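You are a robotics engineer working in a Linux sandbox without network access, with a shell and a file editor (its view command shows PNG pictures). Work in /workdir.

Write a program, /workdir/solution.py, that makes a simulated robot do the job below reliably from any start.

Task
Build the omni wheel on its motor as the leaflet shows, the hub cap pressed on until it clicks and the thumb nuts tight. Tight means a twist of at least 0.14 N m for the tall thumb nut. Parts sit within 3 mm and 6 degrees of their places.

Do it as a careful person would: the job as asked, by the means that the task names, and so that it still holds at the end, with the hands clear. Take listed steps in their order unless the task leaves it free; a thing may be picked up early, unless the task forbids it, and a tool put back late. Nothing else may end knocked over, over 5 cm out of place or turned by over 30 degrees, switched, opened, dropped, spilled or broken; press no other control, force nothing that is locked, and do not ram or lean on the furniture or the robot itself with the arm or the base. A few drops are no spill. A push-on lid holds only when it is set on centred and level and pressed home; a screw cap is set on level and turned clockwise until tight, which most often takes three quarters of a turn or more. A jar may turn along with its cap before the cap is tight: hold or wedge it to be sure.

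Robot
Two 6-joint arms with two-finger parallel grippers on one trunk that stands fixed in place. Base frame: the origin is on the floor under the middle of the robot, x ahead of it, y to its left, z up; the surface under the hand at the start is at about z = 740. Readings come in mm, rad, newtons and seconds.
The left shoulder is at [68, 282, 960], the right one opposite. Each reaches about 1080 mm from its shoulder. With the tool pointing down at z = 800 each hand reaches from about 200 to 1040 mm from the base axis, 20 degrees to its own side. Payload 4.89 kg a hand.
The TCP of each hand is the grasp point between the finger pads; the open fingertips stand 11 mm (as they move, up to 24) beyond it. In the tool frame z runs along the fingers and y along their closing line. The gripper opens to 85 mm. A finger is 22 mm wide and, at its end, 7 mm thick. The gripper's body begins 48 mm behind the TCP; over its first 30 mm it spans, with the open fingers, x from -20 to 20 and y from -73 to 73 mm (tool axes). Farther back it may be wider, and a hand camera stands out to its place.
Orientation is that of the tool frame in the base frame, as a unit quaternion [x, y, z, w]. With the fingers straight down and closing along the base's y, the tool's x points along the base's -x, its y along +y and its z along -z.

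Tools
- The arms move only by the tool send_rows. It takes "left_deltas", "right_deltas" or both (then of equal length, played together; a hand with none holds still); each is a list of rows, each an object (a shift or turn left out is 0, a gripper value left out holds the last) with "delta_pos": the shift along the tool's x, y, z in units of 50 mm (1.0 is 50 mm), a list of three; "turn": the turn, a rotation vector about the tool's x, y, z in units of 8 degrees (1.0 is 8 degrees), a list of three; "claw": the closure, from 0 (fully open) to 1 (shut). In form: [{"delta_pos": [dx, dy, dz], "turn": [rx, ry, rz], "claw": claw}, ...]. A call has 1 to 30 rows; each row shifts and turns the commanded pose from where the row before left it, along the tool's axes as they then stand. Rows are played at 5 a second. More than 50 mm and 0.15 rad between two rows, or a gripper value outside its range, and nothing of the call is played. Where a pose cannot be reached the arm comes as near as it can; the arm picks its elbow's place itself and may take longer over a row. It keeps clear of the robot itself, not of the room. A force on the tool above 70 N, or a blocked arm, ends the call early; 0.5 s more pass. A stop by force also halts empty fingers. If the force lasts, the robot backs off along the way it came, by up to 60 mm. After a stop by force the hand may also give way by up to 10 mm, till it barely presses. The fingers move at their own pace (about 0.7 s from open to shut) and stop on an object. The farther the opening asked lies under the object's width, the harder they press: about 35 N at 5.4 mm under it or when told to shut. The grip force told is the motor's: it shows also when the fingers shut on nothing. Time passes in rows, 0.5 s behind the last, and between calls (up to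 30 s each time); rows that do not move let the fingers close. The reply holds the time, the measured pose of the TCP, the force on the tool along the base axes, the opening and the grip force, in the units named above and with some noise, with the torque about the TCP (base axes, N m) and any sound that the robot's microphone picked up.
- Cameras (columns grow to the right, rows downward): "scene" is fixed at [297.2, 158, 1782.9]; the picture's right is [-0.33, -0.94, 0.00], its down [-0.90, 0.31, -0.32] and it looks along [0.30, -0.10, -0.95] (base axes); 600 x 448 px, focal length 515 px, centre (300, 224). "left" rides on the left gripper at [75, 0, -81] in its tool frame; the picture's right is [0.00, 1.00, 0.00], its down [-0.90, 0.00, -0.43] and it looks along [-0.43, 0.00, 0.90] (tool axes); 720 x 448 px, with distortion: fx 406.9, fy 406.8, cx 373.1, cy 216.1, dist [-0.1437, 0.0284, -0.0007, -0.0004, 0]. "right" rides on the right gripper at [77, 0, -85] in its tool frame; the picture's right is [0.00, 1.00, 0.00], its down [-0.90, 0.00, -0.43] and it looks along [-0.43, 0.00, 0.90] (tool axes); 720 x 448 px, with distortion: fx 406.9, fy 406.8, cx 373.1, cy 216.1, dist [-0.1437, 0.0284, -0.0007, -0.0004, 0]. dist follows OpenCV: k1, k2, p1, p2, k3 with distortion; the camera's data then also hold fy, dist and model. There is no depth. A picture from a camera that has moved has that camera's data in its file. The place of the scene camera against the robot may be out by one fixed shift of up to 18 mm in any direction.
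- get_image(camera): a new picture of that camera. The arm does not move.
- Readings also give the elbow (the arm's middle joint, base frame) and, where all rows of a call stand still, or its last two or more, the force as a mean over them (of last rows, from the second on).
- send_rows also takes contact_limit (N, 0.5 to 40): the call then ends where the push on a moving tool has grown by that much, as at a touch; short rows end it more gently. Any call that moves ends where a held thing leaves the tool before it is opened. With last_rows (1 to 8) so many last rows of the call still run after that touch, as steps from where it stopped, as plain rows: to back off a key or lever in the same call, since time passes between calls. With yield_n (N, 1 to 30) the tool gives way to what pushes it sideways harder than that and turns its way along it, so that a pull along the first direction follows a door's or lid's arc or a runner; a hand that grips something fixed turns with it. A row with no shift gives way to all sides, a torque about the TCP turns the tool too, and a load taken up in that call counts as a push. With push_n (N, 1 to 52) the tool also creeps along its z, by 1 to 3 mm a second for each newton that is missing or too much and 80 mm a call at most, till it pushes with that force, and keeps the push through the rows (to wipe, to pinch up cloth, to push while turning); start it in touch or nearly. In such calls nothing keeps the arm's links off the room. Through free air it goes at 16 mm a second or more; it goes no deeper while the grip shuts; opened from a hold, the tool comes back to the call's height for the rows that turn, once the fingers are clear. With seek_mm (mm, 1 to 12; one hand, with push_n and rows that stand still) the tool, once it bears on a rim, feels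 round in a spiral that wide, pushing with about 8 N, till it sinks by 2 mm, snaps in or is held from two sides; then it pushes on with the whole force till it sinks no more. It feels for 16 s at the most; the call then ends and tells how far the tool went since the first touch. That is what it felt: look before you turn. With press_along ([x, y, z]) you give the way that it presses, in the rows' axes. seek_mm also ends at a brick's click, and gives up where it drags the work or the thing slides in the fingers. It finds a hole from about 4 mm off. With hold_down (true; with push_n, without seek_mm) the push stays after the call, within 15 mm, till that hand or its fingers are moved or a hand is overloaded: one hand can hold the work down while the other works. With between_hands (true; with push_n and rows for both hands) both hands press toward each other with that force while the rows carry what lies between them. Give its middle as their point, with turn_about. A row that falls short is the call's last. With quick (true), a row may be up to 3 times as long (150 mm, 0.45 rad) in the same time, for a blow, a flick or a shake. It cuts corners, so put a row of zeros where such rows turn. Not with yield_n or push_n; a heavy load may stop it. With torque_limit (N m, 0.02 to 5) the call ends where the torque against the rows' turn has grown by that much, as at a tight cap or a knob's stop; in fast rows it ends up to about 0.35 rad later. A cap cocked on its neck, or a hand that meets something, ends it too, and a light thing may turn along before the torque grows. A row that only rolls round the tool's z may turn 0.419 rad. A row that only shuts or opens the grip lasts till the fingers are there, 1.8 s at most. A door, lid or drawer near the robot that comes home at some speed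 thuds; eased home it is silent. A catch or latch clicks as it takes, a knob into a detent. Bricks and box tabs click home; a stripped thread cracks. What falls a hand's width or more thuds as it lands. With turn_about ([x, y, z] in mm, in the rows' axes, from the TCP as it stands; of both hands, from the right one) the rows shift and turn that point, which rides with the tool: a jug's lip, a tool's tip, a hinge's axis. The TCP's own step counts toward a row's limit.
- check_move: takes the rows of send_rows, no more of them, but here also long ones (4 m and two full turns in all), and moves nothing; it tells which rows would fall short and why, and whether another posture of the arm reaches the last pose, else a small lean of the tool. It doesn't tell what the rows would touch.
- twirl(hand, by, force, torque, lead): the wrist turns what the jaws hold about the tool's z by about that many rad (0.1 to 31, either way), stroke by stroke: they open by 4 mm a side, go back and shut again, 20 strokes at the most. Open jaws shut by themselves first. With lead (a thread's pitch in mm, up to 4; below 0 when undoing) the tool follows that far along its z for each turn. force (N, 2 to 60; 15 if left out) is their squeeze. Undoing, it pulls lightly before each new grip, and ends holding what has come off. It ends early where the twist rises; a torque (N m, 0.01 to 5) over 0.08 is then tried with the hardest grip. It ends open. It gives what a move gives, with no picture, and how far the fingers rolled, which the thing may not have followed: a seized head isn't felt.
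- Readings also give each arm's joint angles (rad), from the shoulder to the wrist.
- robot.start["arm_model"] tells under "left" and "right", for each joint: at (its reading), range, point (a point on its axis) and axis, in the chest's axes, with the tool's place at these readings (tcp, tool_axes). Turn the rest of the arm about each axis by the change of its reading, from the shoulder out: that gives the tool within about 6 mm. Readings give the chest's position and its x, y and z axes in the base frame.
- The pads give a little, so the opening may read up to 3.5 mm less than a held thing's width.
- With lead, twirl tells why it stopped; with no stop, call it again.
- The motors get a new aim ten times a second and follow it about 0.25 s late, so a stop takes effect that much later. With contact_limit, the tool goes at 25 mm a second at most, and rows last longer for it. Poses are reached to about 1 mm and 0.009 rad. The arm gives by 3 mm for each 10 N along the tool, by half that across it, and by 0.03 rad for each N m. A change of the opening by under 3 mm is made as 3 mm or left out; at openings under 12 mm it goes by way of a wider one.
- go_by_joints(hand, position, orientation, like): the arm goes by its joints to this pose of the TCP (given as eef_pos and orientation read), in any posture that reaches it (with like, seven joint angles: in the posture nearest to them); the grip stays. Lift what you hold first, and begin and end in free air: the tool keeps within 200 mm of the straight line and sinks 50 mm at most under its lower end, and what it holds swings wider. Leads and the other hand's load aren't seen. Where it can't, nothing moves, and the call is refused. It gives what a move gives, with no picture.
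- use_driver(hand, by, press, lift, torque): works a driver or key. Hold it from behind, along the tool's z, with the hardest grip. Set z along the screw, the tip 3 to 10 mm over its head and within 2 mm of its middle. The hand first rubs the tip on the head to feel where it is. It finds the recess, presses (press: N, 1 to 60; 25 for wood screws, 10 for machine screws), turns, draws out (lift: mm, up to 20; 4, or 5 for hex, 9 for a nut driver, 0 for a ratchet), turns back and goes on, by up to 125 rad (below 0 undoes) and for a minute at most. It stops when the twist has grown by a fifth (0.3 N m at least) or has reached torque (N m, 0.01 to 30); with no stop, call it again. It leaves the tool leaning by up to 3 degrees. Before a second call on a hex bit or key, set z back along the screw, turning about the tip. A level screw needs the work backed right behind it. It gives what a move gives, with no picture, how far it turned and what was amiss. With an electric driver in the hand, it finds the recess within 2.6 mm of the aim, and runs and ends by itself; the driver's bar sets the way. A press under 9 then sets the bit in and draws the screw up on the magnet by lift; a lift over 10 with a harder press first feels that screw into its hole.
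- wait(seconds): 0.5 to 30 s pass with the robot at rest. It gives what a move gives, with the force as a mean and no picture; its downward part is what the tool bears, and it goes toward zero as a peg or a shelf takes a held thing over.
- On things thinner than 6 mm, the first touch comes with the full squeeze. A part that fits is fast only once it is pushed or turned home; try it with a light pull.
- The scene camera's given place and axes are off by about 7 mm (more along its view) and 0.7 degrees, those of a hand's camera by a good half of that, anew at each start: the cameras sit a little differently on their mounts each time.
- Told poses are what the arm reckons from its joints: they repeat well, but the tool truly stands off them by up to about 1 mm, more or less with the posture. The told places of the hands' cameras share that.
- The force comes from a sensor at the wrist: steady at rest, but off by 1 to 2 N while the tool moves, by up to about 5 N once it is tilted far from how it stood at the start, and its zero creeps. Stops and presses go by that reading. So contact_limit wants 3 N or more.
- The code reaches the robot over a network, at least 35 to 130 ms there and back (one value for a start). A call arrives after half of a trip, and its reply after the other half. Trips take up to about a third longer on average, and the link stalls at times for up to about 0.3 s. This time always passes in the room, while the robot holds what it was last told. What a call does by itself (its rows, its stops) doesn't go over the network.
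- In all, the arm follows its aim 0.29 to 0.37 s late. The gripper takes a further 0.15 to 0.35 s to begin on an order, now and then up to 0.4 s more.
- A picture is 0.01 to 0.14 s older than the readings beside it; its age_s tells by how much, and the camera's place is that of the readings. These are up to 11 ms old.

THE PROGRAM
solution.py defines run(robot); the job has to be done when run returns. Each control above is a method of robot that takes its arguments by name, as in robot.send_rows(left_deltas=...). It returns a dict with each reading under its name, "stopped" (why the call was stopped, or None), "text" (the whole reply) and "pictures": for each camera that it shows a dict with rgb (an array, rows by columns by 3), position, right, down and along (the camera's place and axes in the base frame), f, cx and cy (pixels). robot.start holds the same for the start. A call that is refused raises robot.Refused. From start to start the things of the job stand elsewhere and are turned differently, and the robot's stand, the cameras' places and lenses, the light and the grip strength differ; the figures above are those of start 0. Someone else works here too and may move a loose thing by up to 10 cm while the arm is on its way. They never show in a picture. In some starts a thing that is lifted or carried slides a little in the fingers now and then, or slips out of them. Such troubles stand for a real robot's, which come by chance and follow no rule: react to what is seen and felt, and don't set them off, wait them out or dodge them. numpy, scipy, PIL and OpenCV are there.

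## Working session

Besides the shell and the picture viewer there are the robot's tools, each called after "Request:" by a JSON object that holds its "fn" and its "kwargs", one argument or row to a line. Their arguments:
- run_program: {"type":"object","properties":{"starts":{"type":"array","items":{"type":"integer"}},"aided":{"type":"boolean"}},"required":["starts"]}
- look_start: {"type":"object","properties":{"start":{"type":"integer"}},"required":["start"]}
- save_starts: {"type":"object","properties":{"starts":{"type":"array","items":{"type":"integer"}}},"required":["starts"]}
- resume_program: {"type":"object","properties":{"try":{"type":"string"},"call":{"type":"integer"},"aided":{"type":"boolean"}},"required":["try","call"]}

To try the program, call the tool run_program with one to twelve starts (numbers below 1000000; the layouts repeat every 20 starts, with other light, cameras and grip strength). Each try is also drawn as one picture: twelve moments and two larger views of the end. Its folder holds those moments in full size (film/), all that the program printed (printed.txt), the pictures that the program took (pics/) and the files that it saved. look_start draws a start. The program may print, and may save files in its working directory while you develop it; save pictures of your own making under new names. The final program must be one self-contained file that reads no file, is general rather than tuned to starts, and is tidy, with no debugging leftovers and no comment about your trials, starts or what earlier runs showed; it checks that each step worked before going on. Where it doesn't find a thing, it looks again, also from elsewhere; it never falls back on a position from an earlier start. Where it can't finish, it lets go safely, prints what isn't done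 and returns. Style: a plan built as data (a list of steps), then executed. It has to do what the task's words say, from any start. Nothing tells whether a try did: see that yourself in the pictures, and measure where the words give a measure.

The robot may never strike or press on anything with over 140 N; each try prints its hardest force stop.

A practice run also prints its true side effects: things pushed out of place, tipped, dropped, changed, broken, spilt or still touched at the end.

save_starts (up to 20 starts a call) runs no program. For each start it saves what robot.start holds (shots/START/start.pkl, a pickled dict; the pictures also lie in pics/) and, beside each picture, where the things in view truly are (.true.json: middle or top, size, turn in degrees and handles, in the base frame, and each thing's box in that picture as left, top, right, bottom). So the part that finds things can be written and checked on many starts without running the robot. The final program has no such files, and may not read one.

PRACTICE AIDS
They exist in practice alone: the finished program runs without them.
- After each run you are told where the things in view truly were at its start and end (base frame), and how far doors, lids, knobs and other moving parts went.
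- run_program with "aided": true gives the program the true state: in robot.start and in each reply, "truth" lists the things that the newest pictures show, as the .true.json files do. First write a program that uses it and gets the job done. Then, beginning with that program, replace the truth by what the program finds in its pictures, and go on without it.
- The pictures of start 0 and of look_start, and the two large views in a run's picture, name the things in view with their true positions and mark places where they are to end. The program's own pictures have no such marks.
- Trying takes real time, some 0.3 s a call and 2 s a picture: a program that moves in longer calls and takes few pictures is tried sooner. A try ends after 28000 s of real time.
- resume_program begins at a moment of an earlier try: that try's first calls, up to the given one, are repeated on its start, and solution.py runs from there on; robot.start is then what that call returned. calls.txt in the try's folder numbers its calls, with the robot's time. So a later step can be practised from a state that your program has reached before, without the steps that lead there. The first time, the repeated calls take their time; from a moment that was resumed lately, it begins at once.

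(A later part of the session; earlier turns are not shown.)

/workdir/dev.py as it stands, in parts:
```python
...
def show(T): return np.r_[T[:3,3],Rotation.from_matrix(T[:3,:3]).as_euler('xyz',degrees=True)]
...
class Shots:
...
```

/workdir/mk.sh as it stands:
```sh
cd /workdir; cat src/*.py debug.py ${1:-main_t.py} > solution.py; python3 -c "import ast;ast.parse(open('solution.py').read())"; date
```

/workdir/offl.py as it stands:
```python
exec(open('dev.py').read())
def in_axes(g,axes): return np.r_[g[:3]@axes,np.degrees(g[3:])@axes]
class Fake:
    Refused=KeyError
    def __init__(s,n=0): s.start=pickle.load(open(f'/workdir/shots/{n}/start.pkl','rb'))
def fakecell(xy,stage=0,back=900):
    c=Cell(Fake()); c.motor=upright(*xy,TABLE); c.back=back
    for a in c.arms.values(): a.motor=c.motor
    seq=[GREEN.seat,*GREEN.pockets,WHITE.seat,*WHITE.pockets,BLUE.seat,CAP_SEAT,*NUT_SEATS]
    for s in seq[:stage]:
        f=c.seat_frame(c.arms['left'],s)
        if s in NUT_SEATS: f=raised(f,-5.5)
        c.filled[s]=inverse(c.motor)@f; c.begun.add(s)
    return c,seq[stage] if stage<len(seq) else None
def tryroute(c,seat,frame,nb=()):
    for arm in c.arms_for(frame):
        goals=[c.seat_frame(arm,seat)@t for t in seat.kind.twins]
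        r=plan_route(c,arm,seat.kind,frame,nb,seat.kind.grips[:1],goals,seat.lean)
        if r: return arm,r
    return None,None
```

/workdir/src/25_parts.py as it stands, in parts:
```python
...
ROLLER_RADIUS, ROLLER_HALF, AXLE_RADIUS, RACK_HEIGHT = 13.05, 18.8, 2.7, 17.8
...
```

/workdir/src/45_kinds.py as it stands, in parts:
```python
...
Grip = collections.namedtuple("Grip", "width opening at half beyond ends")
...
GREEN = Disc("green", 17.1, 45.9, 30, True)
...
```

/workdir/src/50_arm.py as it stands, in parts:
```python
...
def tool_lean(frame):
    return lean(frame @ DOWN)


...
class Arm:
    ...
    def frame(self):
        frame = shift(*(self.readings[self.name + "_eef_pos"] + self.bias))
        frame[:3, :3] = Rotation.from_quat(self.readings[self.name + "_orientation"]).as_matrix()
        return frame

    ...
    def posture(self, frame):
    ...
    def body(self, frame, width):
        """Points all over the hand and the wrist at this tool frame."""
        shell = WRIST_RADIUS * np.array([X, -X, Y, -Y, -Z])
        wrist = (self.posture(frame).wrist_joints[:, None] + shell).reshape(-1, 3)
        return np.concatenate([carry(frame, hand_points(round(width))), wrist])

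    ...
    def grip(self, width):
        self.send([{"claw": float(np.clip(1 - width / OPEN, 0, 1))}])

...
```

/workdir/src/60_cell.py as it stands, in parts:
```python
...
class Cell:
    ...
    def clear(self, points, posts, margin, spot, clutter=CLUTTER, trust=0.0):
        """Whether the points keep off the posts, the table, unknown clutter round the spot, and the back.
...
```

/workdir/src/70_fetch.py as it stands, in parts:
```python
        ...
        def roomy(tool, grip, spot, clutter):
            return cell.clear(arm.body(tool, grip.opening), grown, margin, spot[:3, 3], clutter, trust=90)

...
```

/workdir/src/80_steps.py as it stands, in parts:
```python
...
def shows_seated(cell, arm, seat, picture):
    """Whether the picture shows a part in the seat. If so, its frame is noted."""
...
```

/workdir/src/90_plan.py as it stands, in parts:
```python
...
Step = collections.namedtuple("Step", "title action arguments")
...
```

View /workdir/tmp/a.png

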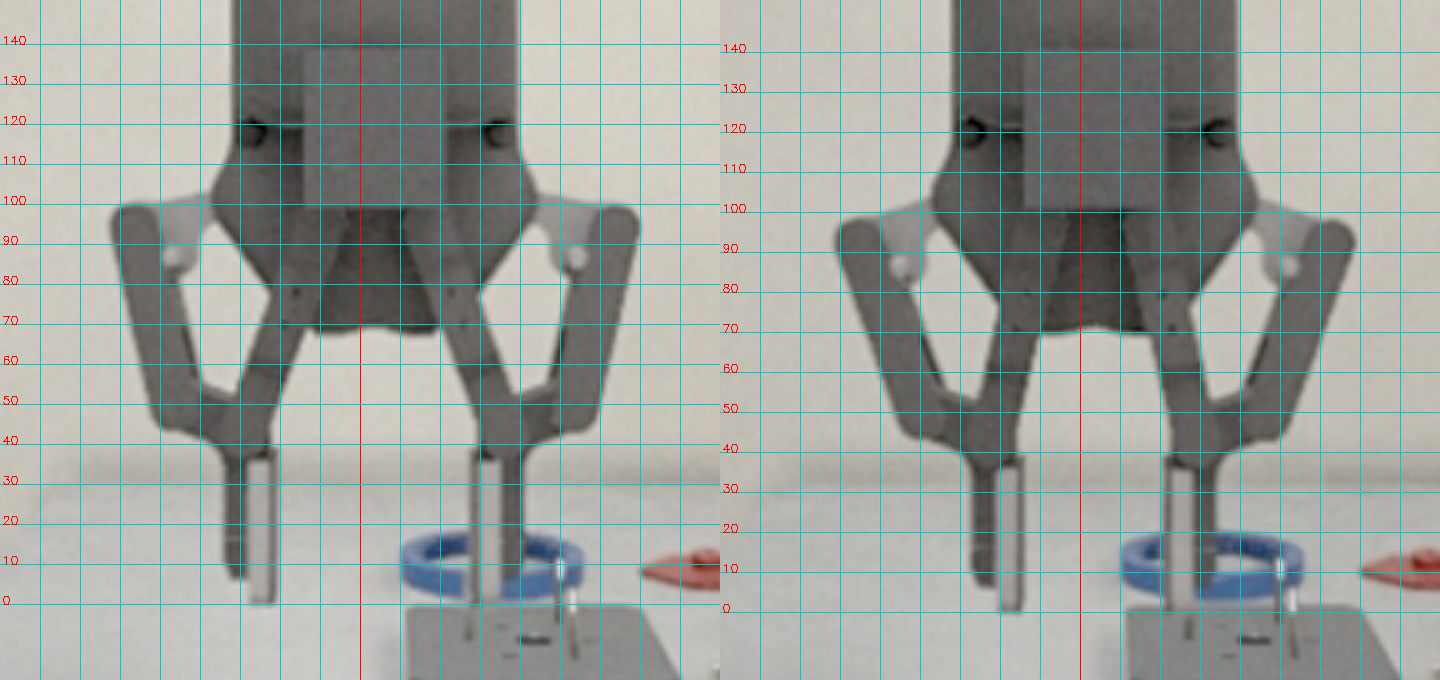

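```bash
cd /workdir && cat > ed.py <<'E'
def sub(path,a,b,count=1):
    import glob
    path=glob.glob('/workdir/src/'+path+'*')[0] if '.' not in path else path
    s=open(path).read()
    assert a in s,(path,a)
    open(path,'w').write(s.replace(a,b,count))
E
python3 - <<'E'
from ed import sub
sub('50','''             ((-12, half + 5, tip - 42), (12, half + 14, tip - 6), 5),
             ((-19, 0, tip - 70), (19, half + 38, tip - 38), 10),
             ((-21, 0, -103), (21, 74, tip - 70), 14),''','''             ((-12, half + 5, tip - 42), (12, half + 13, tip - 6), 5),
             ((-19, 0, tip - 68), (19, half + 33, tip - 42.5), 10),
             ((-21, 0, -103), (21, 62 + half / 3.5, tip - 68), 14),''')
sub('70','''    for margin, penalty in ((7, 0), (3, 10), (0.5, 25)):
        grown = posts + [(x, y, radius + 1 - margin, top - margin) for x, y, radius, top in neighbours]
''','''    posts += [(x, y, radius - 3.5, top - 3) for x, y, radius, top in neighbours]
    for margin, penalty in ((7, 0), (2.5, 10)):
''')
sub('70','''def roomy(tool, grip, spot, clutter):
            return cell.clear(arm.body(tool, grip.opening), grown, margin''','''def roomy(tool, grip, spot, clutter):
            return cell.clear(arm.body(tool, grip.opening), posts, margin''')
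sub('70','''    return (tool_lean(frame) / 12) ** 2 + abs(posture.roll) / 40 + max(0, 30 - posture.spare) / 15''','''    pointing_home = max(0, -frame[0, 2])
    return (tool_lean(frame) / 12) ** 2 + abs(posture.roll) / 40 + max(0, 2 - posture.spare / 15) + 5 * pointing_home''')
sub('45','Grip(2 * ROLLER_HALF, 46,','Grip(2 * ROLLER_HALF, 45.5,')
E
python3 tmp/s4.py 2>&1 | sed 's/np.float64//g; s/np.int64//g' | cut -c1-200 | sed -n '4,45p;$p'
cat > tmp/s6.py <<'E'
exec(open('offl.py').read())
S=Shots('008')
c,_=fakecell((604.29,39.97),1); a=c.arms['left']
note=lambda *v: print('   ',*[show(x) if isinstance(x,np.ndarray) and x.shape==(4,4) else x for x in v])
for i in (14,17,23,32):
    print('pic',i)
    for s in GREEN.pockets: shows_seated(c,a,s,S[i])
E
python3 tmp/s6.py
```

```text
((204.0), (552.5828090343855), (-6.847067975944422), (8.881784197001252e-16)) [0.117, 0.178, 0.0, 1.658, 1.836, 1.571, 0.117] [[ 594.2  -222.   1275.  ]
 [ 494.91 -233.92 1275.  ]
 [ 510.77 -365.97 1275.  ]]
2018
0 [605.  40.] [279, 277] [('l', (1.2)), ('l', (1.4)), ('r', (1.0)), 'r10', 'r12', 'r12', 'r10', 'r2', 'r2', 'l12', 'l13', 'l12', 'l2', 'l13', 'l2', ('r', (0.1))] 0.3
1 [555. 140.] [273, 268] [('l', (1.0)), ('l', (1.0)), ('r', (1.2)), 'l12', 'r11', 'l11', 'l12', 'l3', 'l1', 'l11', 'l12', 'l11', 'l11', 'l2', 'l1', ('r', (0.2))] 0.2
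2 [555.  90.] [136, 274] [('l', (1.2)), ('l', (1.2)), ('r', (1.4)), 'l12', 'r12', 'r12', 'l12', 'r12', 'l1', 'r1', 'l13', 'l12', 'l2', 'l13', 'l2', ('r', (0.2))] 0.2
3 [555. 140.] [118, 255] [('l', (0.8)), ('l', (1.4)), ('r', (1.1)), None, 'r12', 'l11', 'l12', 'l2', 'l1', 'l11', 'l12', 'l12', 'l11', 'l2', 'l1', ('l', (0.2))] 0.3
4 [705.  40.] [137, 141] [('l', (1.1)), ('l', (1.9)), ('r', (1.1)), 'r11', 'l12', 'r12', 'r11', 'r2', 'l1', 'l11', 'l12', 'l12', 'l11', 'l3', 'l2', ('l', (0.2))] 0.2
5 [605.  40.] [277, 276] [('l', (1.5)), ('l', (1.4)), ('r', (1.2)), 'r10', 'r12', 'r12', 'r10', 'r2', 'r2', 'l12', 'l13', 'l12', 'l11', 'l3', 'l1', ('r', (0.2))] 0.2
6 [655.  90.] [275, 276] [('l', (1.1)), ('l', (1.5)), ('r', (1.3)), 'r10', 'r12', 'r12', 'r10', 'l2', 'r2', 'l11', 'l12', 'l12', 'l11', 'l3', 'l2', ('l', (0.3))] 0.2
7 [605.  40.] [105, 144] [('l', (0.9)), ('l', (1.2)), ('r', (0.9)), None, 'l13', 'r12', 'r10', 'l3', 'r2', 'l11', 'l12', 'l11', 'l11', 'l2', 'l1', ('r', (0.3))] 0.2
8 [555. -10.] [306, 300] [('l', (1.4)), ('r', (0.7)), ('r', (1.5)), 'r10', 'r12', 'r12', 'r10', 'r2', 'r2', 'r11', 'l13', 'l12', 'l12', 'l3', 'l2', ('r', (17.2))] 1.7
9 [605.  40.] [126, 127] [('l', (1.5)), ('l', (1.3)), ('r', (1.2)), 'l14', 'r19', 'r12', 'r10', 'r2', 'r2', 'l11', 'l12', 'l11', 'l11', 'l2', 'l1', ('r', (0.1))] 0.2
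10 [605.  90.] [46, 84] [('l', (1.5)), ('l', (1.5)), ('r', (1.3)), None, None, 'l12', 'l5', 'l13', 'l2', 'l11', 'l12', 'l12', 'l11', 'l3', 'l2', ('r', (0.2))] 0.3
11 [605. -10.] [298, 293] [('l', (0.8)), ('r', (1.1)), ('r', (1.2)), 'r10', 'r12', 'r12', 'r10', 'r2', 'r1', 'l11', 'l12', 'l11', 'l11', 'l3', 'l1', ('r', (0.2))] 0.2
12 [605. 140.] [138, 252] [('l', (1.3)), ('l', (1.2)), ('r', (0.9)), 'l11', 'l13', 'l11', 'l2', 'l12', 'l1', 'l11', 'l12', 'l11', 'l10', 'l2', 'l1', ('l', (0.3))] 0.2
13 [605.  40.] [131, 137] [('l', (1.3)), ('l', (1.4)), ('r', (0.9)), 'l13', 'r12', 'r12', 'r10', 'r12', 'r2', 'r1', 'l12', 'l11', 'l11', 'l2', 'l1', ('r', (0.1))] 0.2
14 [605.  90.] [117, 140] [('l', (1.3)), ('l', (1.4)), ('r', (1.2)), None, 'l12', 'r12', 'r10', 'r12', 'r12', 'l1', 'r1', 'l12', 'l11', 'l2', 'l1', ('r', (0.3))] 0.3
15 [605.  90.] [80, 94] [('l', (1.2)), ('l', (1.5)), ('r', (1.1)), None, None, 'l11', 'l12', 'r2', 'l1', 'l11', 'l12', 'l11', 'l11', 'l2', 'l1', ('l', (0.2))] 0.3
16 [605.  40.] [133, 135] [('l', (1.2)), ('l', (1.0)), ('r', (1.5)), 'r12', 'r19', 'l11', 'r10', 'r12', 'r2', 'r1', 'l12', 'l11', 'l11', 'l3', 'l2', ('r', (0.1))] 0.2
17 [655.  90.] [131, 291] [('l', (1.0)), ('l', (1.5)), ('r', (1.0)), 'l13', 'r12', 'r12', 'r11', 'l12', 'l1', 'l1', 'l12', 'l11', 'l11', 'l2', 'l1', ('r', (0.1))] 0.2
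18 [555.  90.] [112, 124] [('l', (1.1)), ('l', (1.2)), ('r', (1.3)), None, 'l19', 'l10', 'r11', 'l12', 'r2', 'l1', 'l12', 'l11', 'l11', 'l3', 'l1', ('r', (0.3))] 0.3
19 [605.  40.] [38, 46] [('l', (0.7)), ('l', (1.4)), ('r', (1.1)), None, None, None, None, None, None, 'l11', 'l13', 'l12', 'l11', 'l3', 'l2', ('r', (0.3))] 0.5
((705), (140)) [ 476. -415.] 6 0 right 35 pitch -42 place 45 0 [126. 656. -29.] 0.1
((655), (190)) [658. -74.] 196 1 left 33 pitch 27 place 60 -90 [ 35. 480.  60.] 0.1
((605), (190)) [331. -11.] 12 2 left 35 pitch -42 place 45 15 [123. 367.  31.] 0.1
   relay ((705), (-10)) [ 796. -167.] 108 182 875 (2, True) 0.1
((605), (-10)) [ 397. -103.] 233 1 right 32 pitch 27 place 60 -90 [ 31. 784.  28.] 0.1
((705), (40)) [868.  51.] 247 2 left 44 pitch 27 place 60 75 [ 47. 762. -48.] 0.1
((705), (140)) [ 540. -368.] 260 0 right 33 pitch -42 place 45 0 [126. 656. -29.] 0.1
((655), (40)) [ 639. -276.] 214 2 right 34 pitch 27 place 60 90 [  26.  500. -103.] 0.1
((705), (40)) [ 811. -323.] 224 0 right 34 pitch -42 place 45 0 [139. 586. -24.] 0.1
   relay ((605), (190)) [ 755. -317.] 316 528 828 (2, True) 0.1
((655), (40)) [ 411. -212.] 287 2 left 34 pitch -32 place 55 15 [ 80. 503.  38.] 0.1
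((705), (-10)) [ 548. -337.] 33 0 right 34 pitch -42 place 45 0 [146. 553. -20.] 0.1
((705), (40)) [ 693. -336.] 339 1 right 36 pitch -32 place 55 -15 [ 75. 597. -41.] 0.1
((605), (190)) [ 600. -225.] 223 0 right 35 pitch -42 place 45 0 [111. 632. -37.] 0.1
((655), (190)) [578. -60.] 179 1 left 33 pitch 27 place 60 -90 [ 35. 480.  60.] 0.1
((555), (140)) [554. -71.] 256 2 left 33 pitch -42 place 45 15 [108. 365.  39.] 0.1
   relay ((555), (-10)) [724.  24.] 348 172 822 (3, True) 0.1
((555), (190)) [860.  39.] 54 1 left 42 pitch -22 place 65 -15 [ 19. 219.  -6.] 0.1
Counter({('right', -40): 49, ('left', -40): 20, ('right', 25): 20, ('left', 25): 19, 'relay': 18, ('right', -30): 7, ('left', -30): 4, ('left', -20): 4, ('right', -25): 2, ('right', 20): 1, ('right', 
pic 14
    seated roller False [-0.02  0.05  1.76] 0.6949124661117024 0.32432432432432434
    seated roller False [ 0.01  0.   -1.9 ] 0.5719230956558091 0.2585034013605442
    seated roller False [-0.01  0.05 -1.24] 1.5291207909818652 0.3783783783783784
    seated roller False [-0.03 -0.01 -1.09] 1.305752852134054 0.46621621621621623
    seated roller False [0.   0.03 0.31] 0.5690268365259414 0.21768707482993196
    seated roller False [ 0.01 -0.01  2.32] 0.2551113376072163 0.2635135135135135
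pic 17
    seated roller True [0.11 0.08 0.79] 0.25176911784789086 0.8934426229508197
    seated roller False [-0.13 -0.02  1.11] 2.1069044610275673 0.33064516129032256
    seated roller False [ 0.05  0.   -2.08] 0.08536581799598904 0.3050847457627119
    seated roller False [0. 0. 0.] 1.2074182697257333e-06 0.0
    seated roller False [-0.03 -0.03  0.11] 0.7696619979371857 0.39655172413793105
    seated roller False [-0.07 -0.16  0.4 ] 1.753383320996092 0.31451612903225806
pic 23
    seated roller False [-0.    0.01 -2.82] 0.5070375600794461 0.1
    seated roller True [ 0.   -0.25  0.56] 1.1014413386336546 0.847457627118644
    seated roller True [ 0.03  0.09 -0.64] 0.8184055952292922 0.9758064516129032
    seated roller False [ 0.01  0.01 -0.09] 0.6806918778207718 0.25833333333333336
    seated roller False [-0.   -0.01  3.12] 0.3498674389531737 0.125
    seated roller False [-0.01 -0.01 -0.77] 0.971505227178223 0.21774193548387097
pic 32
    seated roller True [0.06 0.23 1.06] 0.5418629930737009 0.8130081300813008
    seated roller True [ 0.23 -0.2   0.16] 1.5310083445298825 0.9454545454545454
    seated roller False [0. 0. 0.] 0.0 0.0
    seated roller True [-0.16  0.08 -0.64] 1.155304776389937 0.8035714285714286
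    seated roller True [ 0.11 -0.14  0.25] 0.9008318085694186 0.9
    seated roller True [ 0.09  0.03 -0.34] 0.3766782670465159 0.782258064516129
```

```bash
cd /workdir && cat > main_s.py <<'E'
def custom(cell,steps):
    out=[]
    for s in steps:
        if 'roller' in s.title and s.title[-1] not in '12' or 'upper' in s.title: continue
        if s.action is cover: s=Step(s.title,fill,(s.arguments[0].seat,))
        out.append(s)
    return out
E
sh mk.sh main_s.py
```

```text
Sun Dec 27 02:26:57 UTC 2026
```

Request:
{"fn": "run_program", "kwargs": {
  "starts": [21,23,26,27,28,32],
  "aided": true
}}

```text
start 21: the program ran to its end; ended at 1427 s after 563 calls; force stops 0; side effects: none; picture: runs/013_start21/film.png
truly, at the start (base frame, mm): wheel disc middle [727.0, 335.0, 753.0], turned -90.0 degrees; wheel disc middle [718.0, 128.0, 758.0], turned 84.0 degrees; wheel disc middle [724.0, -49.0, 750.0], turned -90.0 degrees; wheel roller middle [481.0, 405.0, 758.0], turned 109.0 degrees; wheel roller middle [499.0, 351.0, 758.0], turned 109.0 degrees; wheel roller middle [517.0, 297.0, 758.0], turned 109.0 degrees; wheel roller middle [560.0, 432.0, 758.0], turned 109.0 degrees; wheel roller middle [578.0, 378.0, 758.0], turned 109.0 degrees; wheel roller middle [597.0, 324.0, 758.0], turned 109.0 degrees; wheel roller middle [512.0, -17.0, 758.0], turned 95.0 degrees; wheel roller middle [517.0, -74.0, 758.0], turned 95.0 degrees; wheel roller middle [522.0, -131.0, 758.0], turned 95.0 degrees; wheel roller middle [596.0, -10.0, 758.0], turned 95.0 degrees; wheel roller middle [601.0, -67.0, 758.0], turned 95.0 degrees; wheel roller middle [606.0, -123.0, 758.0], turned 95.0 degrees; hub cap middle [525.0, -285.0, 747.0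], turned 21.0 degrees
truly, at the end (base frame, mm): wheel disc middle [555.0, 140.0, 799.0], turned -90.0 degrees; wheel disc middle [555.0, 140.0, 821.0], turned 30.0 degrees; wheel disc middle [555.0, 140.0, 841.0], turned -90.0 degrees; wheel roller middle [481.0, 405.0, 758.0], turned 109.0 degrees; wheel roller middle [499.0, 351.0, 758.0], turned 109.0 degrees; wheel roller middle [517.0, 297.0, 758.0], turned 109.0 degrees; wheel roller middle [560.0, 432.0, 758.0], turned 109.0 degrees; wheel roller middle [578.0, 378.0, 758.0], turned 109.0 degrees; wheel roller middle [597.0, 324.0, 758.0], turned 109.0 degrees; wheel roller middle [512.0, -17.0, 758.0], turned 95.0 degrees; wheel roller middle [517.0, -74.0, 758.0], turned 95.0 degrees; wheel roller middle [609.0, 170.0, 800.0], turned -150.0 degrees; wheel roller middle [596.0, -10.0, 758.0], turned 95.0 degrees; wheel roller middle [601.0, -67.0, 758.0], turned 95.0 degrees; wheel roller middle [555.0, 202.0, 800.0], turned 90.0 degrees; hub cap middle [555.0, 140.0, 859.0], turned 65.0 degrees
13] [0.6 0.8 0.1]
[c505 p99 t1286] gripped 31.9 39.3 [0.6 0.8 0.1]
[c508 p99 t1294]    >> send_rows stopped in row 15 (left hand): touch
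[c513 p100 t1302] examine thumb nut [363.2  356.14 750.16] True [(([364.3, 356.9, 751.1]), 0.86)]
[c515 p101 t1308] two views [365.07 356.69 749.5    4.01  87.7  132.37] 128.35 [0.86 0.8 ] [0.83 0.5 ]
[c517 p102 t1312] relay to [363. 248. 740.] True
[c517 p102 t1312] route 8.14 grasp [ 369.28  359.11  767.43  177.62  -14.99 -141.04] place [ 363.31  247.18  768.56  177.3     0.   -159.6 ] lean 15.17 2.7
[c521 p102 t1322] at grasp [-0.33 -0.13 -0.07] [ 0.2  0.4 -0.7]
[c522 p102 t1323] gripped 31.9 39.3 [ 0.4  0.4 -0.8]
[c525 p102 t1331]    >> send_rows stopped in row 15 (left hand): touch
[c530 p103 t1339] examine thumb nut [362.71 247.9  749.84] True [(([361.1, 248. , 751. ]), 0.91)]
[c532 p104 t1345] two views [361.35 247.84 750.17  -1.74  87.52 108.24] 109.99 [0.89 0.81] [0.85 0.49]
[c534 p105 t1350] relay to [363. 357. 740.] True
[c534 p105 t1350] route 4.15 grasp [ 361.62  247.09  768.74  177.52    0.   -160.01] place [ 367.3   359.31  767.93  177.2   -14.98 -141.04] lean 2.48 15.24
[c538 p105 t1359] at grasp [-0.29  0.44  0.14] [ 0.   0.6 -0.8]
[c539 p105 t1362] gripped 31.9 39.2 [ 0.3  0.5 -0.9]
[c542 p105 t1370]    >> send_rows stopped in row 15 (left hand): touch
[c547 p106 t1378] examine thumb nut [362.91 356.92 750.15] True [(([364.9, 357.1, 750. ]), 0.84)]
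[c549 p107 t1383] two views [365.23 357.03 749.59  -0.1   87.58 128.32] 128.42 [0.82 0.81] [0.81 0.54]
[c553 p108 t1395] examine thumb nut [362.91 356.92 750.15] True [(([362.5, 357.4, 747.3]), 0.73), (([470.6, 377. , 752.5]), 0.6)]
[c555 p109 t1402] two views [363.34 352.55 753.81   0.74  85.46 132.36] 131.62 [0.56 0.49] [0.53 0.31]
[c557 p110 t1406] examine thumb nut [362.45 357.39 747.28] True [(([365.3, 359.3, 749.1]), 0.81), (([456.3, 406.1, 757.2]), 0.78)]
[c559 p111 t1413] two views [365.64 358.51 749.7    4.07  86.98 132.94] 128.86 [0.77 0.8 ] [0.79 0.35]
[c559 p111 t1413] route 51.87 grasp [354.78 371.98 767.66 180.   -31.99 -51.14] place [521.21 175.77 881.48 180.    55.   165.  ] lean 31.99 55.0
[c561 p111 t1420]    >> send_rows right hand out of reach, approached as far as the arm can: row 19 (row 19: the arm would meet the other arm; short by 2.0 mm and 0.087 rad)
set thumb nut 2 on: the right arm fell short
[c561 p111 t1420] !! TROUBLE set thumb nut 2 on the right arm fell short
[c562 p111 t1421] GAVE UP set thumb nut 2 on
real time 2790 cpu 100

start 23: the program ran to its end; ended at 469 s after 232 calls; force stops 0; side effects: none; picture: runs/013_start23/film.png
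truly, at the start (base frame, mm): wheel disc middle [722.0, 370.0, 753.0], turned -98.0 degrees; wheel disc middle [725.0, 180.0, 758.0], turned -79.0 degrees; wheel disc middle [784.0, -217.0, 750.0], turned -2.0 degrees; wheel roller middle [411.0, 388.0, 758.0], turned 122.0 degrees; wheel roller middle [442.0, 340.0, 758.0], turned 122.0 degrees; wheel roller middle [472.0, 292.0, 758.0], turned 122.0 degrees; wheel roller middle [482.0, 433.0, 758.0], turned 122.0 degrees; wheel roller middle [513.0, 385.0, 758.0], turned 122.0 degrees; wheel roller middle [543.0, 337.0, 758.0], turned 122.0 degrees; wheel roller middle [557.0, 22.0, 758.0], turned 77.0 degrees; wheel roller middle [544.0, -34.0, 758.0], turned 77.0 degrees; wheel roller middle [531.0, -89.0, 758.0], turned 77.0 degrees; wheel roller middle [639.0, 3.0, 758.0], turned 77.0 degrees; wheel roller middle [626.0, -53.0, 758.0], turned 77.0 degrees; wheel roller middle [613.0, -108.0, 758.0], turned 77.0 degrees; hub cap middle [371.0, -16.0, 747.0], turned -168.0 degrees
truly, at the end (base frame, mm): wheel disc middle [555.0, 140.0, 799.0], turned -90.0 degrees; wheel disc middle [555.0, 140.0, 821.0], turned -90.0 degrees; wheel disc middle [555.0, 140.0, 841.0], turned 30.0 degrees; wheel roller middle [411.0, 388.0, 758.0], turned 122.0 degrees; wheel roller middle [442.0, 340.0, 758.0], turned 122.0 degrees; wheel roller middle [472.0, 292.0, 758.0], turned 122.0 degrees; wheel roller middle [482.0, 433.0, 758.0], turned 122.0 degrees; wheel roller middle [513.0, 385.0, 758.0], turned 122.0 degrees; wheel roller middle [543.0, 337.0, 758.0], turned 122.0 degrees; wheel roller middle [608.0, 170.0, 800.0], turned -150.0 degrees; wheel roller middle [544.0, -34.0, 758.0], turned 77.0 degrees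; wheel roller middle [531.0, -89.0, 758.0], turned 77.0 degrees; wheel roller middle [639.0, 3.0, 758.0], turned 77.0 degrees; wheel roller middle [626.0, -53.0, 758.0], turned 77.0 degrees; wheel roller middle [555.0, 201.0, 800.0], turned 90.0 degrees; hub cap middle [555.0, 140.0, 859.0], turned -138.0 degrees
4.87  750.22    2.57   87.48 -167.48] -170.05 [0.73 0.78] [0.75 0.44]
[c182 p37 t362] route 34.58 grasp [ 539.15 -227.68  768.27  180.     27.48 -170.05] place [602.72 127.54 880.22 180.   -60.   135.06] lean 27.48 60.0
[c186 p37 t369] at grasp [ 0.07  0.19 -0.03] [ 0.8  0.4 -0.3]
[c187 p37 t370] gripped 20.7 33.0 [0.5 0.4 0.1]
[c190 p38 t377] in hand True [0.43 0.8 ] near [-1.04  0.24 -0.01 -0.   -0.11  0.  ] far [-4.35  0.33  2.56 -0.03 -2.78 -0.05] width 20.7
set thumb nut 1 on: the thumb nut slid in the fingers
[c190 p38 t377] !! TROUBLE set thumb nut 1 on the thumb nut slid in the fingers
[c193 p38 t387]    >> send_rows stopped in row 14 (right hand): touch
[c198 p39 t395] examine thumb nut [ 560.11 -223.91  749.96] True [(([ 553.2, -223.9,  751.9]), 0.86), (([ 592.2, -278.2,  748.1]), 0.8), (([ 713.5, -131.3,  781.3]), 0.63)]
[c200 p40 t400] two views [ 554.34 -223.71  749.77    3.3    87.64 -167.04] -170.34 [0.86 0.74] [0.81 0.51]
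[c200 p40 t400] route 34.63 grasp [ 538.26 -226.44  767.78  180.     27.65 -170.34] place [602.72 127.54 880.22 180.   -60.   135.06] lean 27.65 60.0
[c204 p40 t407] at grasp [-0.12  0.13  0.78] [ 0.6  0.3 -0.3]
[c205 p40 t409] gripped 20.5 32.6 [0.7 0.3 0. ]
[c208 p41 t416] in hand True [0.41 0.8 ] near [-0.44  0.44 -0.   -0.02 -0.03 -0.03] far [-4.3   0.52  3.31  0.03 -2.53  0.06] width 20.5
set thumb nut 1 on: the thumb nut slid in the fingers
[c208 p41 t416] !! TROUBLE set thumb nut 1 on the thumb nut slid in the fingers
[c211 p41 t425]    >> send_rows stopped in row 13 (right hand): touch
[c216 p42 t432] examine thumb nut [ 559.54 -222.4   748.87] True [(([ 553. , -223.6,  751.4]), 0.81), (([ 592.2, -278.3,  747.9]), 0.74), (([ 723.4, -127.7,  774.1]), 0.64)]
[c218 p43 t437] two views [ 553.7  -223.3   750.05    3.42   87.8  -167.05] -170.47 [0.82 0.74] [0.78 0.5 ]
[c218 p43 t437] route 34.69 grasp [ 537.56 -226.01  768.01 -180.     27.8  -170.47] place [602.72 127.54 880.22 180.   -60.   135.06] lean 27.8 60.0
[c222 p43 t444] at grasp [-0.42  0.06 -0.19] [ 0.8  0.9 -0.3]
[c223 p43 t446] gripped 20.5 32.7 [ 0.6  0.7 -0.4]
[c226 p44 t452] in hand True [0.5 0.8] near [-0.2   0.28 -0.   -0.02 -0.1  -0.04] far [-4.07  0.21  3.69 -0.08 -2.35 -0.14] width 20.5
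set thumb nut 1 on: the thumb nut slid in the fingers
[c226 p44 t452] !! TROUBLE set thumb nut 1 on the thumb nut slid in the fingers
[c229 p44 t462]    >> send_rows stopped in row 14 (right hand): touch
[c231 p44 t465] GAVE UP set thumb nut 1 on
real time 893 cpu 29

start 26: the program ran to its end; ended at 1161 s after 334 calls; force stops 0; side effects: none; picture: runs/013_start26/film.png
truly, at the start (base frame, mm): wheel disc middle [784.0, 341.0, 753.0], turned -89.0 degrees; wheel disc middle [837.0, 112.0, 758.0], turned -90.0 degrees; wheel disc middle [840.0, -61.0, 750.0], turned -82.0 degrees; wheel roller middle [528.0, 345.0, 758.0], turned 62.0 degrees; wheel roller middle [501.0, 295.0, 758.0], turned 62.0 degrees; wheel roller middle [474.0, 245.0, 758.0], turned 62.0 degrees; wheel roller middle [602.0, 306.0, 758.0], turned 62.0 degrees; wheel roller middle [575.0, 256.0, 758.0], turned 62.0 degrees; wheel roller middle [548.0, 205.0, 758.0], turned 62.0 degrees; wheel roller middle [623.0, -69.0, 758.0], turned 91.0 degrees; wheel roller middle [624.0, -126.0, 758.0], turned 91.0 degrees; wheel roller middle [625.0, -183.0, 758.0], turned 91.0 degrees; wheel roller middle [707.0, -67.0, 758.0], turned 91.0 degrees; wheel roller middle [708.0, -124.0, 758.0], turned 91.0 degrees; wheel roller middle [709.0, -181.0, 758.0], turned 91.0 degrees; hub cap middle [497.0, -198.0, 747.0], turned 162.0 degrees
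truly, at the end (base frame, mm): wheel disc middle [655.0, 90.0, 799.0], turned -90.0 degrees; wheel disc middle [656.0, 90.0, 821.0], turned -90.0 degrees; wheel disc middle [655.0, 90.0, 841.0], turned -90.0 degrees; wheel roller middle [528.0, 345.0, 758.0], turned 62.0 degrees; wheel roller middle [501.0, 295.0, 758.0], turned 62.0 degrees; wheel roller middle [474.0, 245.0, 758.0], turned 62.0 degrees; wheel roller middle [602.0, 306.0, 758.0], turned 62.0 degrees; wheel roller middle [575.0, 256.0, 758.0], turned 62.0 degrees; wheel roller middle [548.0, 205.0, 758.0], turned 62.0 degrees; wheel roller middle [623.0, -69.0, 758.0], turned 91.0 degrees; wheel roller middle [624.0, -126.0, 758.0], turned 91.0 degrees; wheel roller middle [708.0, 121.0, 800.0], turned 30.0 degrees; wheel roller middle [707.0, -67.0, 758.0], turned 91.0 degrees; wheel roller middle [708.0, -124.0, 758.0], turned 91.0 degrees; wheel roller middle [655.0, 153.0, 800.0], turned 90.0 degrees; hub cap middle [655.0, 90.0, 859.0], turned 176.0 degrees
 179.95] -177.51 [0.91 0.79] [0.85 0.54]
[c279 p49 t880] route 31.83 grasp [ 413.56  135.45  766.98 -180.     27.47 -177.51] place [ 636.97   42.89  880.28 -179.99  -60.     90.08] lean 27.47 60.0
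[c284 p49 t892] at grasp [ 0.72  0.47 -0.42] [-0.5 -0.4  1.6]
[c285 p49 t893] gripped 20.5 28.9 [-0.5 -0.6  1.4]
[c288 p50 t901] in hand False [0.79 0.77] near [-0.67  0.32 -0.01 -0.01 -0.04 -0.01] far [-2.95  0.26  3.01  0.06 -2.18  0.11] width 20.5
[c288 p50 t901] wheel [ 0.99  0.99  0.07  0.01 -0.    0.09] 0.93
[c295 p50 t910] settled [0.36 0.63 0.36]
[c296 p50 t912]    >> send_rows stopped in row 6 (left hand): touch
[c296 p50 t912] down True [-0.17  0.09  0.53] [-2. -1.  5.]
[c301 p51 t921] seated thumb nut True [0.12 0.17 0.86] 0.66 0.72
[c301 p51 t921] == next: tighten thumb nut 3
[c306 p51 t931] at grasp [-0.19  0.04  0.17] [-0.1  0.   1.8]
[c307 p51 t998]    >> twirl fingers rolled: 18.85 | strokes: 7
[c307 p51 t998] twirl None [-0.01 -0.14 -2.17] -150.96 31.6 -2.64
[c309 p51 t1061]    >> twirl fingers rolled: 15.708 | strokes: 6
[c309 p51 t1061] twirl None [ 0.09  0.16 -0.67] -150.56 31.6 -2.63
[c311 p51 t1096]    >> twirl fingers rolled: 3.508 | strokes: 4 | stopped: the twist at the wrist rose to the torque asked for
[c311 p51 t1096] twirl the twist at the wrist rose to the torque asked for [-0.01 -0.04  0.33] 4.13 31.6 0.07
[c315 p52 t1101] seated thumb nut True [ 0.1   0.14 -5.35] 0.69 0.73
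[c315 p52 t1101] gap under -0.35 ['snap']
[c315 p52 t1101] == next: check that thumb nut 1 is still tight
[c319 p52 t1110] at grasp [ 0.07 -0.17 -0.33] [-0.6  1.1  0. ]
[c320 p52 t1123]    >> twirl fingers rolled: 0.0 | strokes: 2 | stopped: the twist at the wrist rose to the torque asked for
[c320 p52 t1123] twirl the twist at the wrist rose to the torque asked for [-0.27  0.07  0.43] 21.31 31.6 0.37
[c324 p53 t1129] seated thumb nut True [ 0.13  0.23 -4.9 ] 0.3 0.85
[c324 p53 t1129] gap under 0.09 ['snap']
[c324 p53 t1129] == next: check that thumb nut 2 is still tight
[c328 p53 t1138] at grasp [0.32 0.36 0.67] [-0.6  0.2  0.5]
[c329 p53 t1150]    >> twirl fingers rolled: 0.0 | strokes: 2 | stopped: the twist at the wrist rose to the torque asked for
[c329 p53 t1150] twirl the twist at the wrist rose to the torque asked for [-0.22 -0.06 -0.47] 20.69 31.6 0.36
[c333 p54 t1157] seated thumb nut True [ 0.04  0.05 -5.06] 0.57 0.82
[c333 p54 t1157] gap under -0.07 ['snap']
[c333 p54 t1157] == next: take the hands away
[c334 p54 t1161] ALL DONE
real time 2909 cpu 29

start 27: the program ran to its end; ended at 1098 s after 309 calls; force stops 0; side effects: none; picture: runs/013_start27/film.png
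truly, at the start (base frame, mm): wheel disc middle [740.0, 313.0, 753.0], turned 110.0 degrees; wheel disc middle [786.0, 58.0, 758.0], turned -90.0 degrees; wheel disc middle [751.0, -172.0, 750.0], turned -103.0 degrees; wheel roller middle [445.0, 309.0, 758.0], turned 84.0 degrees; wheel roller middle [439.0, 252.0, 758.0], turned 84.0 degrees; wheel roller middle [433.0, 196.0, 758.0], turned 84.0 degrees; wheel roller middle [529.0, 300.0, 758.0], turned 84.0 degrees; wheel roller middle [522.0, 243.0, 758.0], turned 84.0 degrees; wheel roller middle [516.0, 187.0, 758.0], turned 84.0 degrees; wheel roller middle [509.0, -68.0, 758.0], turned 93.0 degrees; wheel roller middle [512.0, -125.0, 758.0], turned 93.0 degrees; wheel roller middle [515.0, -182.0, 758.0], turned 93.0 degrees; wheel roller middle [593.0, -64.0, 758.0], turned 93.0 degrees; wheel roller middle [596.0, -121.0, 758.0], turned 93.0 degrees; wheel roller middle [599.0, -178.0, 758.0], turned 93.0 degrees; hub cap middle [561.0, -376.0, 747.0], turned -87.0 degrees
truly, at the end (base frame, mm): wheel disc middle [605.0, 40.0, 799.0], turned 30.0 degrees; wheel disc middle [605.0, 40.0, 821.0], turned -90.0 degrees; wheel disc middle [605.0, 40.0, 841.0], turned -90.0 degrees; wheel roller middle [445.0, 309.0, 758.0], turned 84.0 degrees; wheel roller middle [439.0, 252.0, 758.0], turned 84.0 degrees; wheel roller middle [433.0, 196.0, 758.0], turned 84.0 degrees; wheel roller middle [529.0, 300.0, 758.0], turned 84.0 degrees; wheel roller middle [522.0, 243.0, 758.0], turned 84.0 degrees; wheel roller middle [516.0, 187.0, 758.0], turned 84.0 degrees; wheel roller middle [604.0, 101.0, 800.0], turned 90.0 degrees; wheel roller middle [512.0, -125.0, 758.0], turned 93.0 degrees; wheel roller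 middle [515.0, -182.0, 758.0], turned 93.0 degrees; wheel roller middle [658.0, 71.0, 800.0], turned 30.0 degrees; wheel roller middle [596.0, -121.0, 758.0], turned 93.0 degrees; wheel roller middle [599.0, -178.0, 758.0], turned 93.0 degrees; hub cap middle [605.0, 40.0, 859.0], turned -56.0 degrees
6  -69.43] -70.48 [0.91 0.86] [0.88 0.47]
[c259 p48 t820] route 32.15 grasp [ 701.18 -410.46  766.7   180.    -41.46  109.52] place [ 573.09    1.25  883.61  180.     45.   -149.98] lean 41.46 45.0
[c263 p48 t831] at grasp [-0.38  0.32 -0.1 ] [-0.3  0.6 -0.2]
[c264 p48 t832] gripped 20.8 41.1 [-0.2  0.7  0. ]
[c267 p49 t840] in hand False [0.79 0.83] near [ 0.75 -0.31 -0.01  0.09  0.12 -0.09] far [-0.12 -0.28  2.75  0.03  5.98 -0.03] width 20.8
[c267 p49 t840] wheel [-0.01 -0.14 -0.09 -0.04 -0.01  0.14] 0.89
[c269 p49 t843] settled [-0.02 -0.01 -0.19]
[c270 p49 t845]    >> send_rows stopped in row 5 (right hand): touch
[c270 p49 t845] down True [0.   0.03 0.95] [0.9 0.1 0.5]
[c275 p50 t852] seated thumb nut True [-0.17  0.16 -0.14] 0.54 0.84
[c275 p50 t852] == next: tighten thumb nut 3
[c281 p50 t868] at grasp [ 0.36 -0.    0.32] [0.  0.  0.1]
[c282 p50 t933]    >> twirl fingers rolled: 18.85 | strokes: 7
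[c282 p50 t933] twirl None [ 0.24  0.3  -2.52] -150.94 30.4 -2.64
[c284 p50 t997]    >> twirl fingers rolled: 15.708 | strokes: 6
[c284 p50 t997] twirl None [-0.26 -0.3  -2.32] -150.78 31.6 -2.63
[c286 p50 t1033]    >> twirl fingers rolled: 3.159 | strokes: 4 | stopped: the twist at the wrist rose to the torque asked for
[c286 p50 t1033] twirl the twist at the wrist rose to the torque asked for [ 0.34  0.1  -0.32] 7.9 31.2 0.14
[c290 p51 t1039] seated thumb nut True [-0.06 -0.12 -5.02] 2.04 0.76
[c290 p51 t1039] gap under 0.24 ['snap']
[c290 p51 t1039] == next: check that thumb nut 1 is still tight
[c294 p51 t1047] at grasp [ 0.04 -0.04 -0.28] [-0.4 -0.2 -0.5]
[c295 p51 t1059]    >> twirl fingers rolled: 0.0 | strokes: 2 | stopped: the twist at the wrist rose to the torque asked for
[c295 p51 t1059] twirl the twist at the wrist rose to the torque asked for [-0.24  0.04  0.38] 28.84 30.4 0.5
[c299 p52 t1066] seated thumb nut True [-0.04 -0.08 -5.45] 0.6 0.78
[c299 p52 t1066] gap under -0.19 ['snap']
[c299 p52 t1066] == next: check that thumb nut 2 is still tight
[c303 p52 t1074] at grasp [-0.17  0.22  0.42] [-0.5  0.4  0.2]
[c304 p52 t1087]    >> twirl fingers rolled: 0.0 | strokes: 2 | stopped: the twist at the wrist rose to the torque asked for
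[c304 p52 t1087] twirl the twist at the wrist rose to the torque asked for [ 0.17 -0.12 -0.32] 24.11 31.2 0.42
[c308 p53 t1093] seated thumb nut True [-0.05 -0.13 -5.71] 1.9 0.85
[c308 p53 t1093] gap under -0.45 ['snap']
[c308 p53 t1093] == next: take the hands away
[c309 p53 t1098] ALL DONE
real time 2844 cpu 24

start 28: the program ran to its end; ended at 1296 s after 463 calls; force stops 0; side effects: none; picture: runs/013_start28/film.png
truly, at the start (base frame, mm): wheel disc middle [661.0, 218.0, 753.0], turned -155.0 degrees; wheel disc middle [738.0, -19.0, 758.0], turned -97.0 degrees; wheel disc middle [737.0, -220.0, 750.0], turned -83.0 degrees; wheel roller middle [369.0, 207.0, 758.0], turned 120.0 degrees; wheel roller middle [398.0, 158.0, 758.0], turned 120.0 degrees; wheel roller middle [427.0, 108.0, 758.0], turned 120.0 degrees; wheel roller middle [442.0, 249.0, 758.0], turned 120.0 degrees; wheel roller middle [471.0, 200.0, 758.0], turned 120.0 degrees; wheel roller middle [499.0, 151.0, 758.0], turned 120.0 degrees; wheel roller middle [515.0, -192.0, 758.0], turned 83.0 degrees; wheel roller middle [508.0, -248.0, 758.0], turned 83.0 degrees; wheel roller middle [501.0, -305.0, 758.0], turned 83.0 degrees; wheel roller middle [598.0, -202.0, 758.0], turned 83.0 degrees; wheel roller middle [591.0, -258.0, 758.0], turned 83.0 degrees; wheel roller middle [585.0, -315.0, 758.0], turned 83.0 degrees; hub cap middle [312.0, -273.0, 747.0], turned 105.0 degrees
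truly, at the end (base frame, mm): wheel disc middle [555.0, -10.0, 799.0], turned 150.0 degrees; wheel disc middle [555.0, -9.0, 821.0], turned -90.0 degrees; wheel disc middle [555.0, -9.0, 841.0], turned -90.0 degrees; wheel roller middle [369.0, 207.0, 758.0], turned 120.0 degrees; wheel roller middle [398.0, 158.0, 758.0], turned 120.0 degrees; wheel roller middle [427.0, 108.0, 758.0], turned 120.0 degrees; wheel roller middle [442.0, 249.0, 758.0], turned 120.0 degrees; wheel roller middle [471.0, 200.0, 758.0], turned 120.0 degrees; wheel roller middle [499.0, 151.0, 758.0], turned 120.0 degrees; wheel roller middle [515.0, -192.0, 758.0], turned 83.0 degrees; wheel roller middle [508.0, -248.0, 758.0], turned 83.0 degrees; wheel roller middle [555.0, 52.0, 800.0], turned 90.0 degrees; wheel roller middle [598.0, -202.0, 758.0], turned 83.0 degrees; wheel roller middle [592.0, -258.0, 758.0], turned 83.0 degrees; wheel roller middle [609.0, 21.0, 800.0], turned 30.0 degrees; hub cap middle [555.0, -10.0, 859.0], turned -120.0 degrees
6 t1168] two views [ 624.51 -435.54  749.28   25.19   87.25   74.61] 49.4 [0.83 0.89] [0.86 0.38]
[c410 p76 t1168] route 33.95 grasp [ 637.33 -420.58  766.07 -180.    -42.51 -130.6 ] place [ 524.04  -48.62  883.65  180.     45.   -150.  ] lean 42.51 45.0
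[c414 p76 t1179] at grasp [-0.48  0.21 -0.63] [-0.5  1.6  0.9]
[c415 p76 t1180] gripped 20.4 41.4 [-0.4  1.3  0.6]
[c418 p77 t1186] in hand True [0.46 0.83] near [ 0.56  0.5   0.   -0.01  0.11  0.  ] far [ 0.09  0.55  3.55 -0.03  5.69  0.03] width 20.4
set thumb nut 3 on: the thumb nut slid in the fingers
[c418 p77 t1186] !! TROUBLE set thumb nut 3 on the thumb nut slid in the fingers
[c421 p77 t1196]    >> send_rows stopped in row 14 (right hand): touch
[c426 p78 t1205] examine thumb nut [ 622.83 -437.36  746.72] True [(([ 624. , -436.4,  750. ]), 0.88), (([ 732.7, -541.3,  754.2]), 0.81)]
[c428 p79 t1213] two views [ 624.37 -436.28  749.04   -0.7    87.24   48.49] 49.19 [0.88 0.87] [0.88 0.52]
[c428 p79 t1213] route 33.8 grasp [ 637.2  -421.42  765.93  180.    -42.24 -130.81] place [ 524.04  -48.62  883.65  180.     45.   -150.  ] lean 42.24 45.0
[c435 p79 t1227] at grasp [ 0.28 -0.03 -0.67] [-1.1  1.4  0.9]
[c436 p79 t1228] gripped 20.4 40.7 [-0.6  1.6  1. ]
[c439 p80 t1234] in hand True [0.45 0.84] near [ 0.12  0.14  0.    0.02 -0.   -0.02] far [ 0.98  0.14  2.63 -0.03  5.51  0.04] width 20.4
set thumb nut 3 on: the thumb nut slid in the fingers
[c439 p80 t1234] !! TROUBLE set thumb nut 3 on the thumb nut slid in the fingers
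[c442 p80 t1244]    >> send_rows stopped in row 15 (right hand): touch
[c447 p81 t1253] examine thumb nut [ 622.53 -437.99  747.76] True [(([ 622.2, -436.1,  750. ]), 0.87), (([ 730.1, -541.6,  752.8]), 0.8)]
[c449 p82 t1260] two views [ 622.63 -436.27  749.14   -0.65   87.4    48.55] 49.2 [0.88 0.87] [0.87 0.5 ]
[c449 p82 t1260] route 33.89 grasp [ 635.49 -421.38  765.97 -180.    -42.4  -130.8 ] place [ 524.04  -48.62  883.65  180.     45.   -150.  ] lean 42.4 45.0
[c453 p82 t1271] at grasp [-0.13  0.22 -0.43] [-0.7  1.3  0.7]
[c454 p82 t1272] gripped 20.4 40.8 [-0.8  1.4  1. ]
[c457 p83 t1279] in hand True [0.37 0.84] near [ 0.22  0.45  0.   -0.   -0.02  0.  ] far [ 0.43  0.45  3.5   0.04  5.66 -0.05] width 20.4
set thumb nut 3 on: the thumb nut slid in the fingers
[c457 p83 t1279] !! TROUBLE set thumb nut 3 on the thumb nut slid in the fingers
[c460 p83 t1288]    >> send_rows stopped in row 15 (right hand): touch
[c462 p83 t1291] GAVE UP set thumb nut 3 on
real time 2711 cpu 63

start 32: the program ran to its end; ended at 431 s after 211 calls; force stops 0; side effects: none; picture: runs/013_start32/film.png
truly, at the start (base frame, mm): wheel disc middle [763.0, 364.0, 753.0], turned -76.0 degrees; wheel disc middle [776.0, 160.0, 758.0], turned -96.0 degrees; wheel disc middle [762.0, -37.0, 750.0], turned -99.0 degrees; wheel roller middle [485.0, 399.0, 758.0], turned 100.0 degrees; wheel roller middle [495.0, 343.0, 758.0], turned 100.0 degrees; wheel roller middle [505.0, 287.0, 758.0], turned 100.0 degrees; wheel roller middle [568.0, 414.0, 758.0], turned 100.0 degrees; wheel roller middle [578.0, 358.0, 758.0], turned 100.0 degrees; wheel roller middle [587.0, 301.0, 758.0], turned 100.0 degrees; wheel roller middle [490.0, 31.0, 758.0], turned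 73.0 degrees; wheel roller middle [474.0, -24.0, 758.0], turned 73.0 degrees; wheel roller middle [457.0, -79.0, 758.0], turned 73.0 degrees; wheel roller middle [571.0, 6.0, 758.0], turned 73.0 degrees; wheel roller middle [554.0, -48.0, 758.0], turned 73.0 degrees; wheel roller middle [538.0, -103.0, 758.0], turned 73.0 degrees; hub cap middle [475.0, -195.0, 747.0], turned 173.0 degrees
truly, at the end (base frame, mm): wheel disc middle [605.0, 140.0, 799.0], turned -90.0 degrees; wheel disc middle [605.0, 140.0, 821.0], turned -90.0 degrees; wheel disc middle [605.0, 140.0, 841.0], turned -90.0 degrees; wheel roller middle [485.0, 399.0, 758.0], turned 100.0 degrees; wheel roller middle [495.0, 343.0, 758.0], turned 100.0 degrees; wheel roller middle [505.0, 287.0, 758.0], turned 100.0 degrees; wheel roller middle [568.0, 414.0, 758.0], turned 100.0 degrees; wheel roller middle [578.0, 358.0, 758.0], turned 100.0 degrees; wheel roller middle [587.0, 301.0, 758.0], turned 100.0 degrees; wheel roller middle [490.0, 31.0, 758.0], turned 73.0 degrees; wheel roller middle [474.0, -24.0, 758.0], turned 73.0 degrees; wheel roller middle [457.0, -79.0, 758.0], turned 73.0 degrees; wheel roller middle [658.0, 171.0, 800.0], turned -150.0 degrees; wheel roller middle [554.0, -48.0, 758.0], turned 73.0 degrees; wheel roller middle [605.0, 202.0, 800.0], turned 90.0 degrees; hub cap middle [605.0, 140.0, 860.0], turned -146.0 degrees
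-160.13  766.64  179.99    0.09  119.99] place [605.18 139.03 878.98 180.    -0.   165.1 ] lean 0.09 0.0
[c149 p32 t300] at grasp [ 0.09 -0.49  0.64] [-0.2 -0.2  0.3]
[c150 p32 t301] gripped 23.8 41.3 [-0.4  0.   0.3]
[c153 p33 t306] in hand False [0.92 0.95] near [-0.16 -0.45  0.   -0.    0.03  0.  ] far [-0.7  -0.45  0.93 -0.01  0.75  0.  ] width 23.8
[c153 p33 t306] wheel [ 0.01 -0.1  -0.05 -0.01  0.   -0.06] 0.85
[c154 p33 t308] settled [ 0.22 -0.2   0.1 ]
[c155 p33 t311]    >> send_rows stopped in row 11 (left hand): touch
[c155 p33 t311] down True [-0.17 -0.03  1.  ] [-0.5 -0.3  1. ]
[c156 p33 t312]    >> send_rows heard: snap
[c160 p34 t318] seated hub cap True [0.04 0.12 0.7 ] 1.12 0.88
[c160 p34 t318] == next: press the hub cap home
[c164 p34 t328]    >> send_rows stopped in row 18 (left hand): touch
[c164 p34 t328] press 25 True [ 0.54  0.03 -5.18] []
[c166 p34 t334]    >> send_rows stopped in row 21 (left hand): touch
[c166 p34 t334] press 33 True [ 0.64 -0.17 -5.08] []
[c169 p34 t341] press 40 False [ 0.04  0.53 -5.28] []
press the hub cap home: the left arm fell short
[c170 p34 t342] !! TROUBLE press the hub cap home the left arm fell short
[c175 p34 t353]    >> send_rows stopped in row 19 (left hand): touch
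[c175 p34 t353] press 25 True [ 0.54 -0.17 -5.08] []
[c179 p34 t362]    >> send_rows stopped in row 22 (left hand): touch
[c179 p34 t362] press 33 True [-0.26  0.53 -5.08] []
[c182 p34 t369] press 40 False [-0.06  0.13 -5.58] []
press the hub cap home: the left arm fell short
[c183 p34 t370] !! TROUBLE press the hub cap home the left arm fell short
[c189 p34 t382]    >> send_rows stopped in row 18 (left hand): touch
[c189 p34 t382] press 25 True [-0.36 -0.17 -5.08] []
[c192 p34 t389]    >> send_rows stopped in row 21 (left hand): touch
[c192 p34 t389] press 33 True [ 0.54 -0.17 -5.08] []
[c195 p34 t396] press 40 False [ 0.14  0.13 -5.58] []
press the hub cap home: the left arm fell short
[c196 p34 t397] !! TROUBLE press the hub cap home the left arm fell short
[c201 p34 t408]    >> send_rows stopped in row 19 (left hand): touch
[c201 p34 t408] press 25 True [-0.36 -0.07 -5.08] []
[c205 p34 t416]    >> send_rows stopped in row 22 (left hand): touch
[c205 p34 t416] press 33 True [ 0.04 -0.17 -5.08] []
[c208 p34 t424] press 40 False [ 0.24 -0.47 -5.38] []
press the hub cap home: the left arm fell short
[c209 p34 t425] !! TROUBLE press the hub cap home the left arm fell short
[c210 p34 t426] GAVE UP press the hub cap home
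real time 927 cpu 16
```

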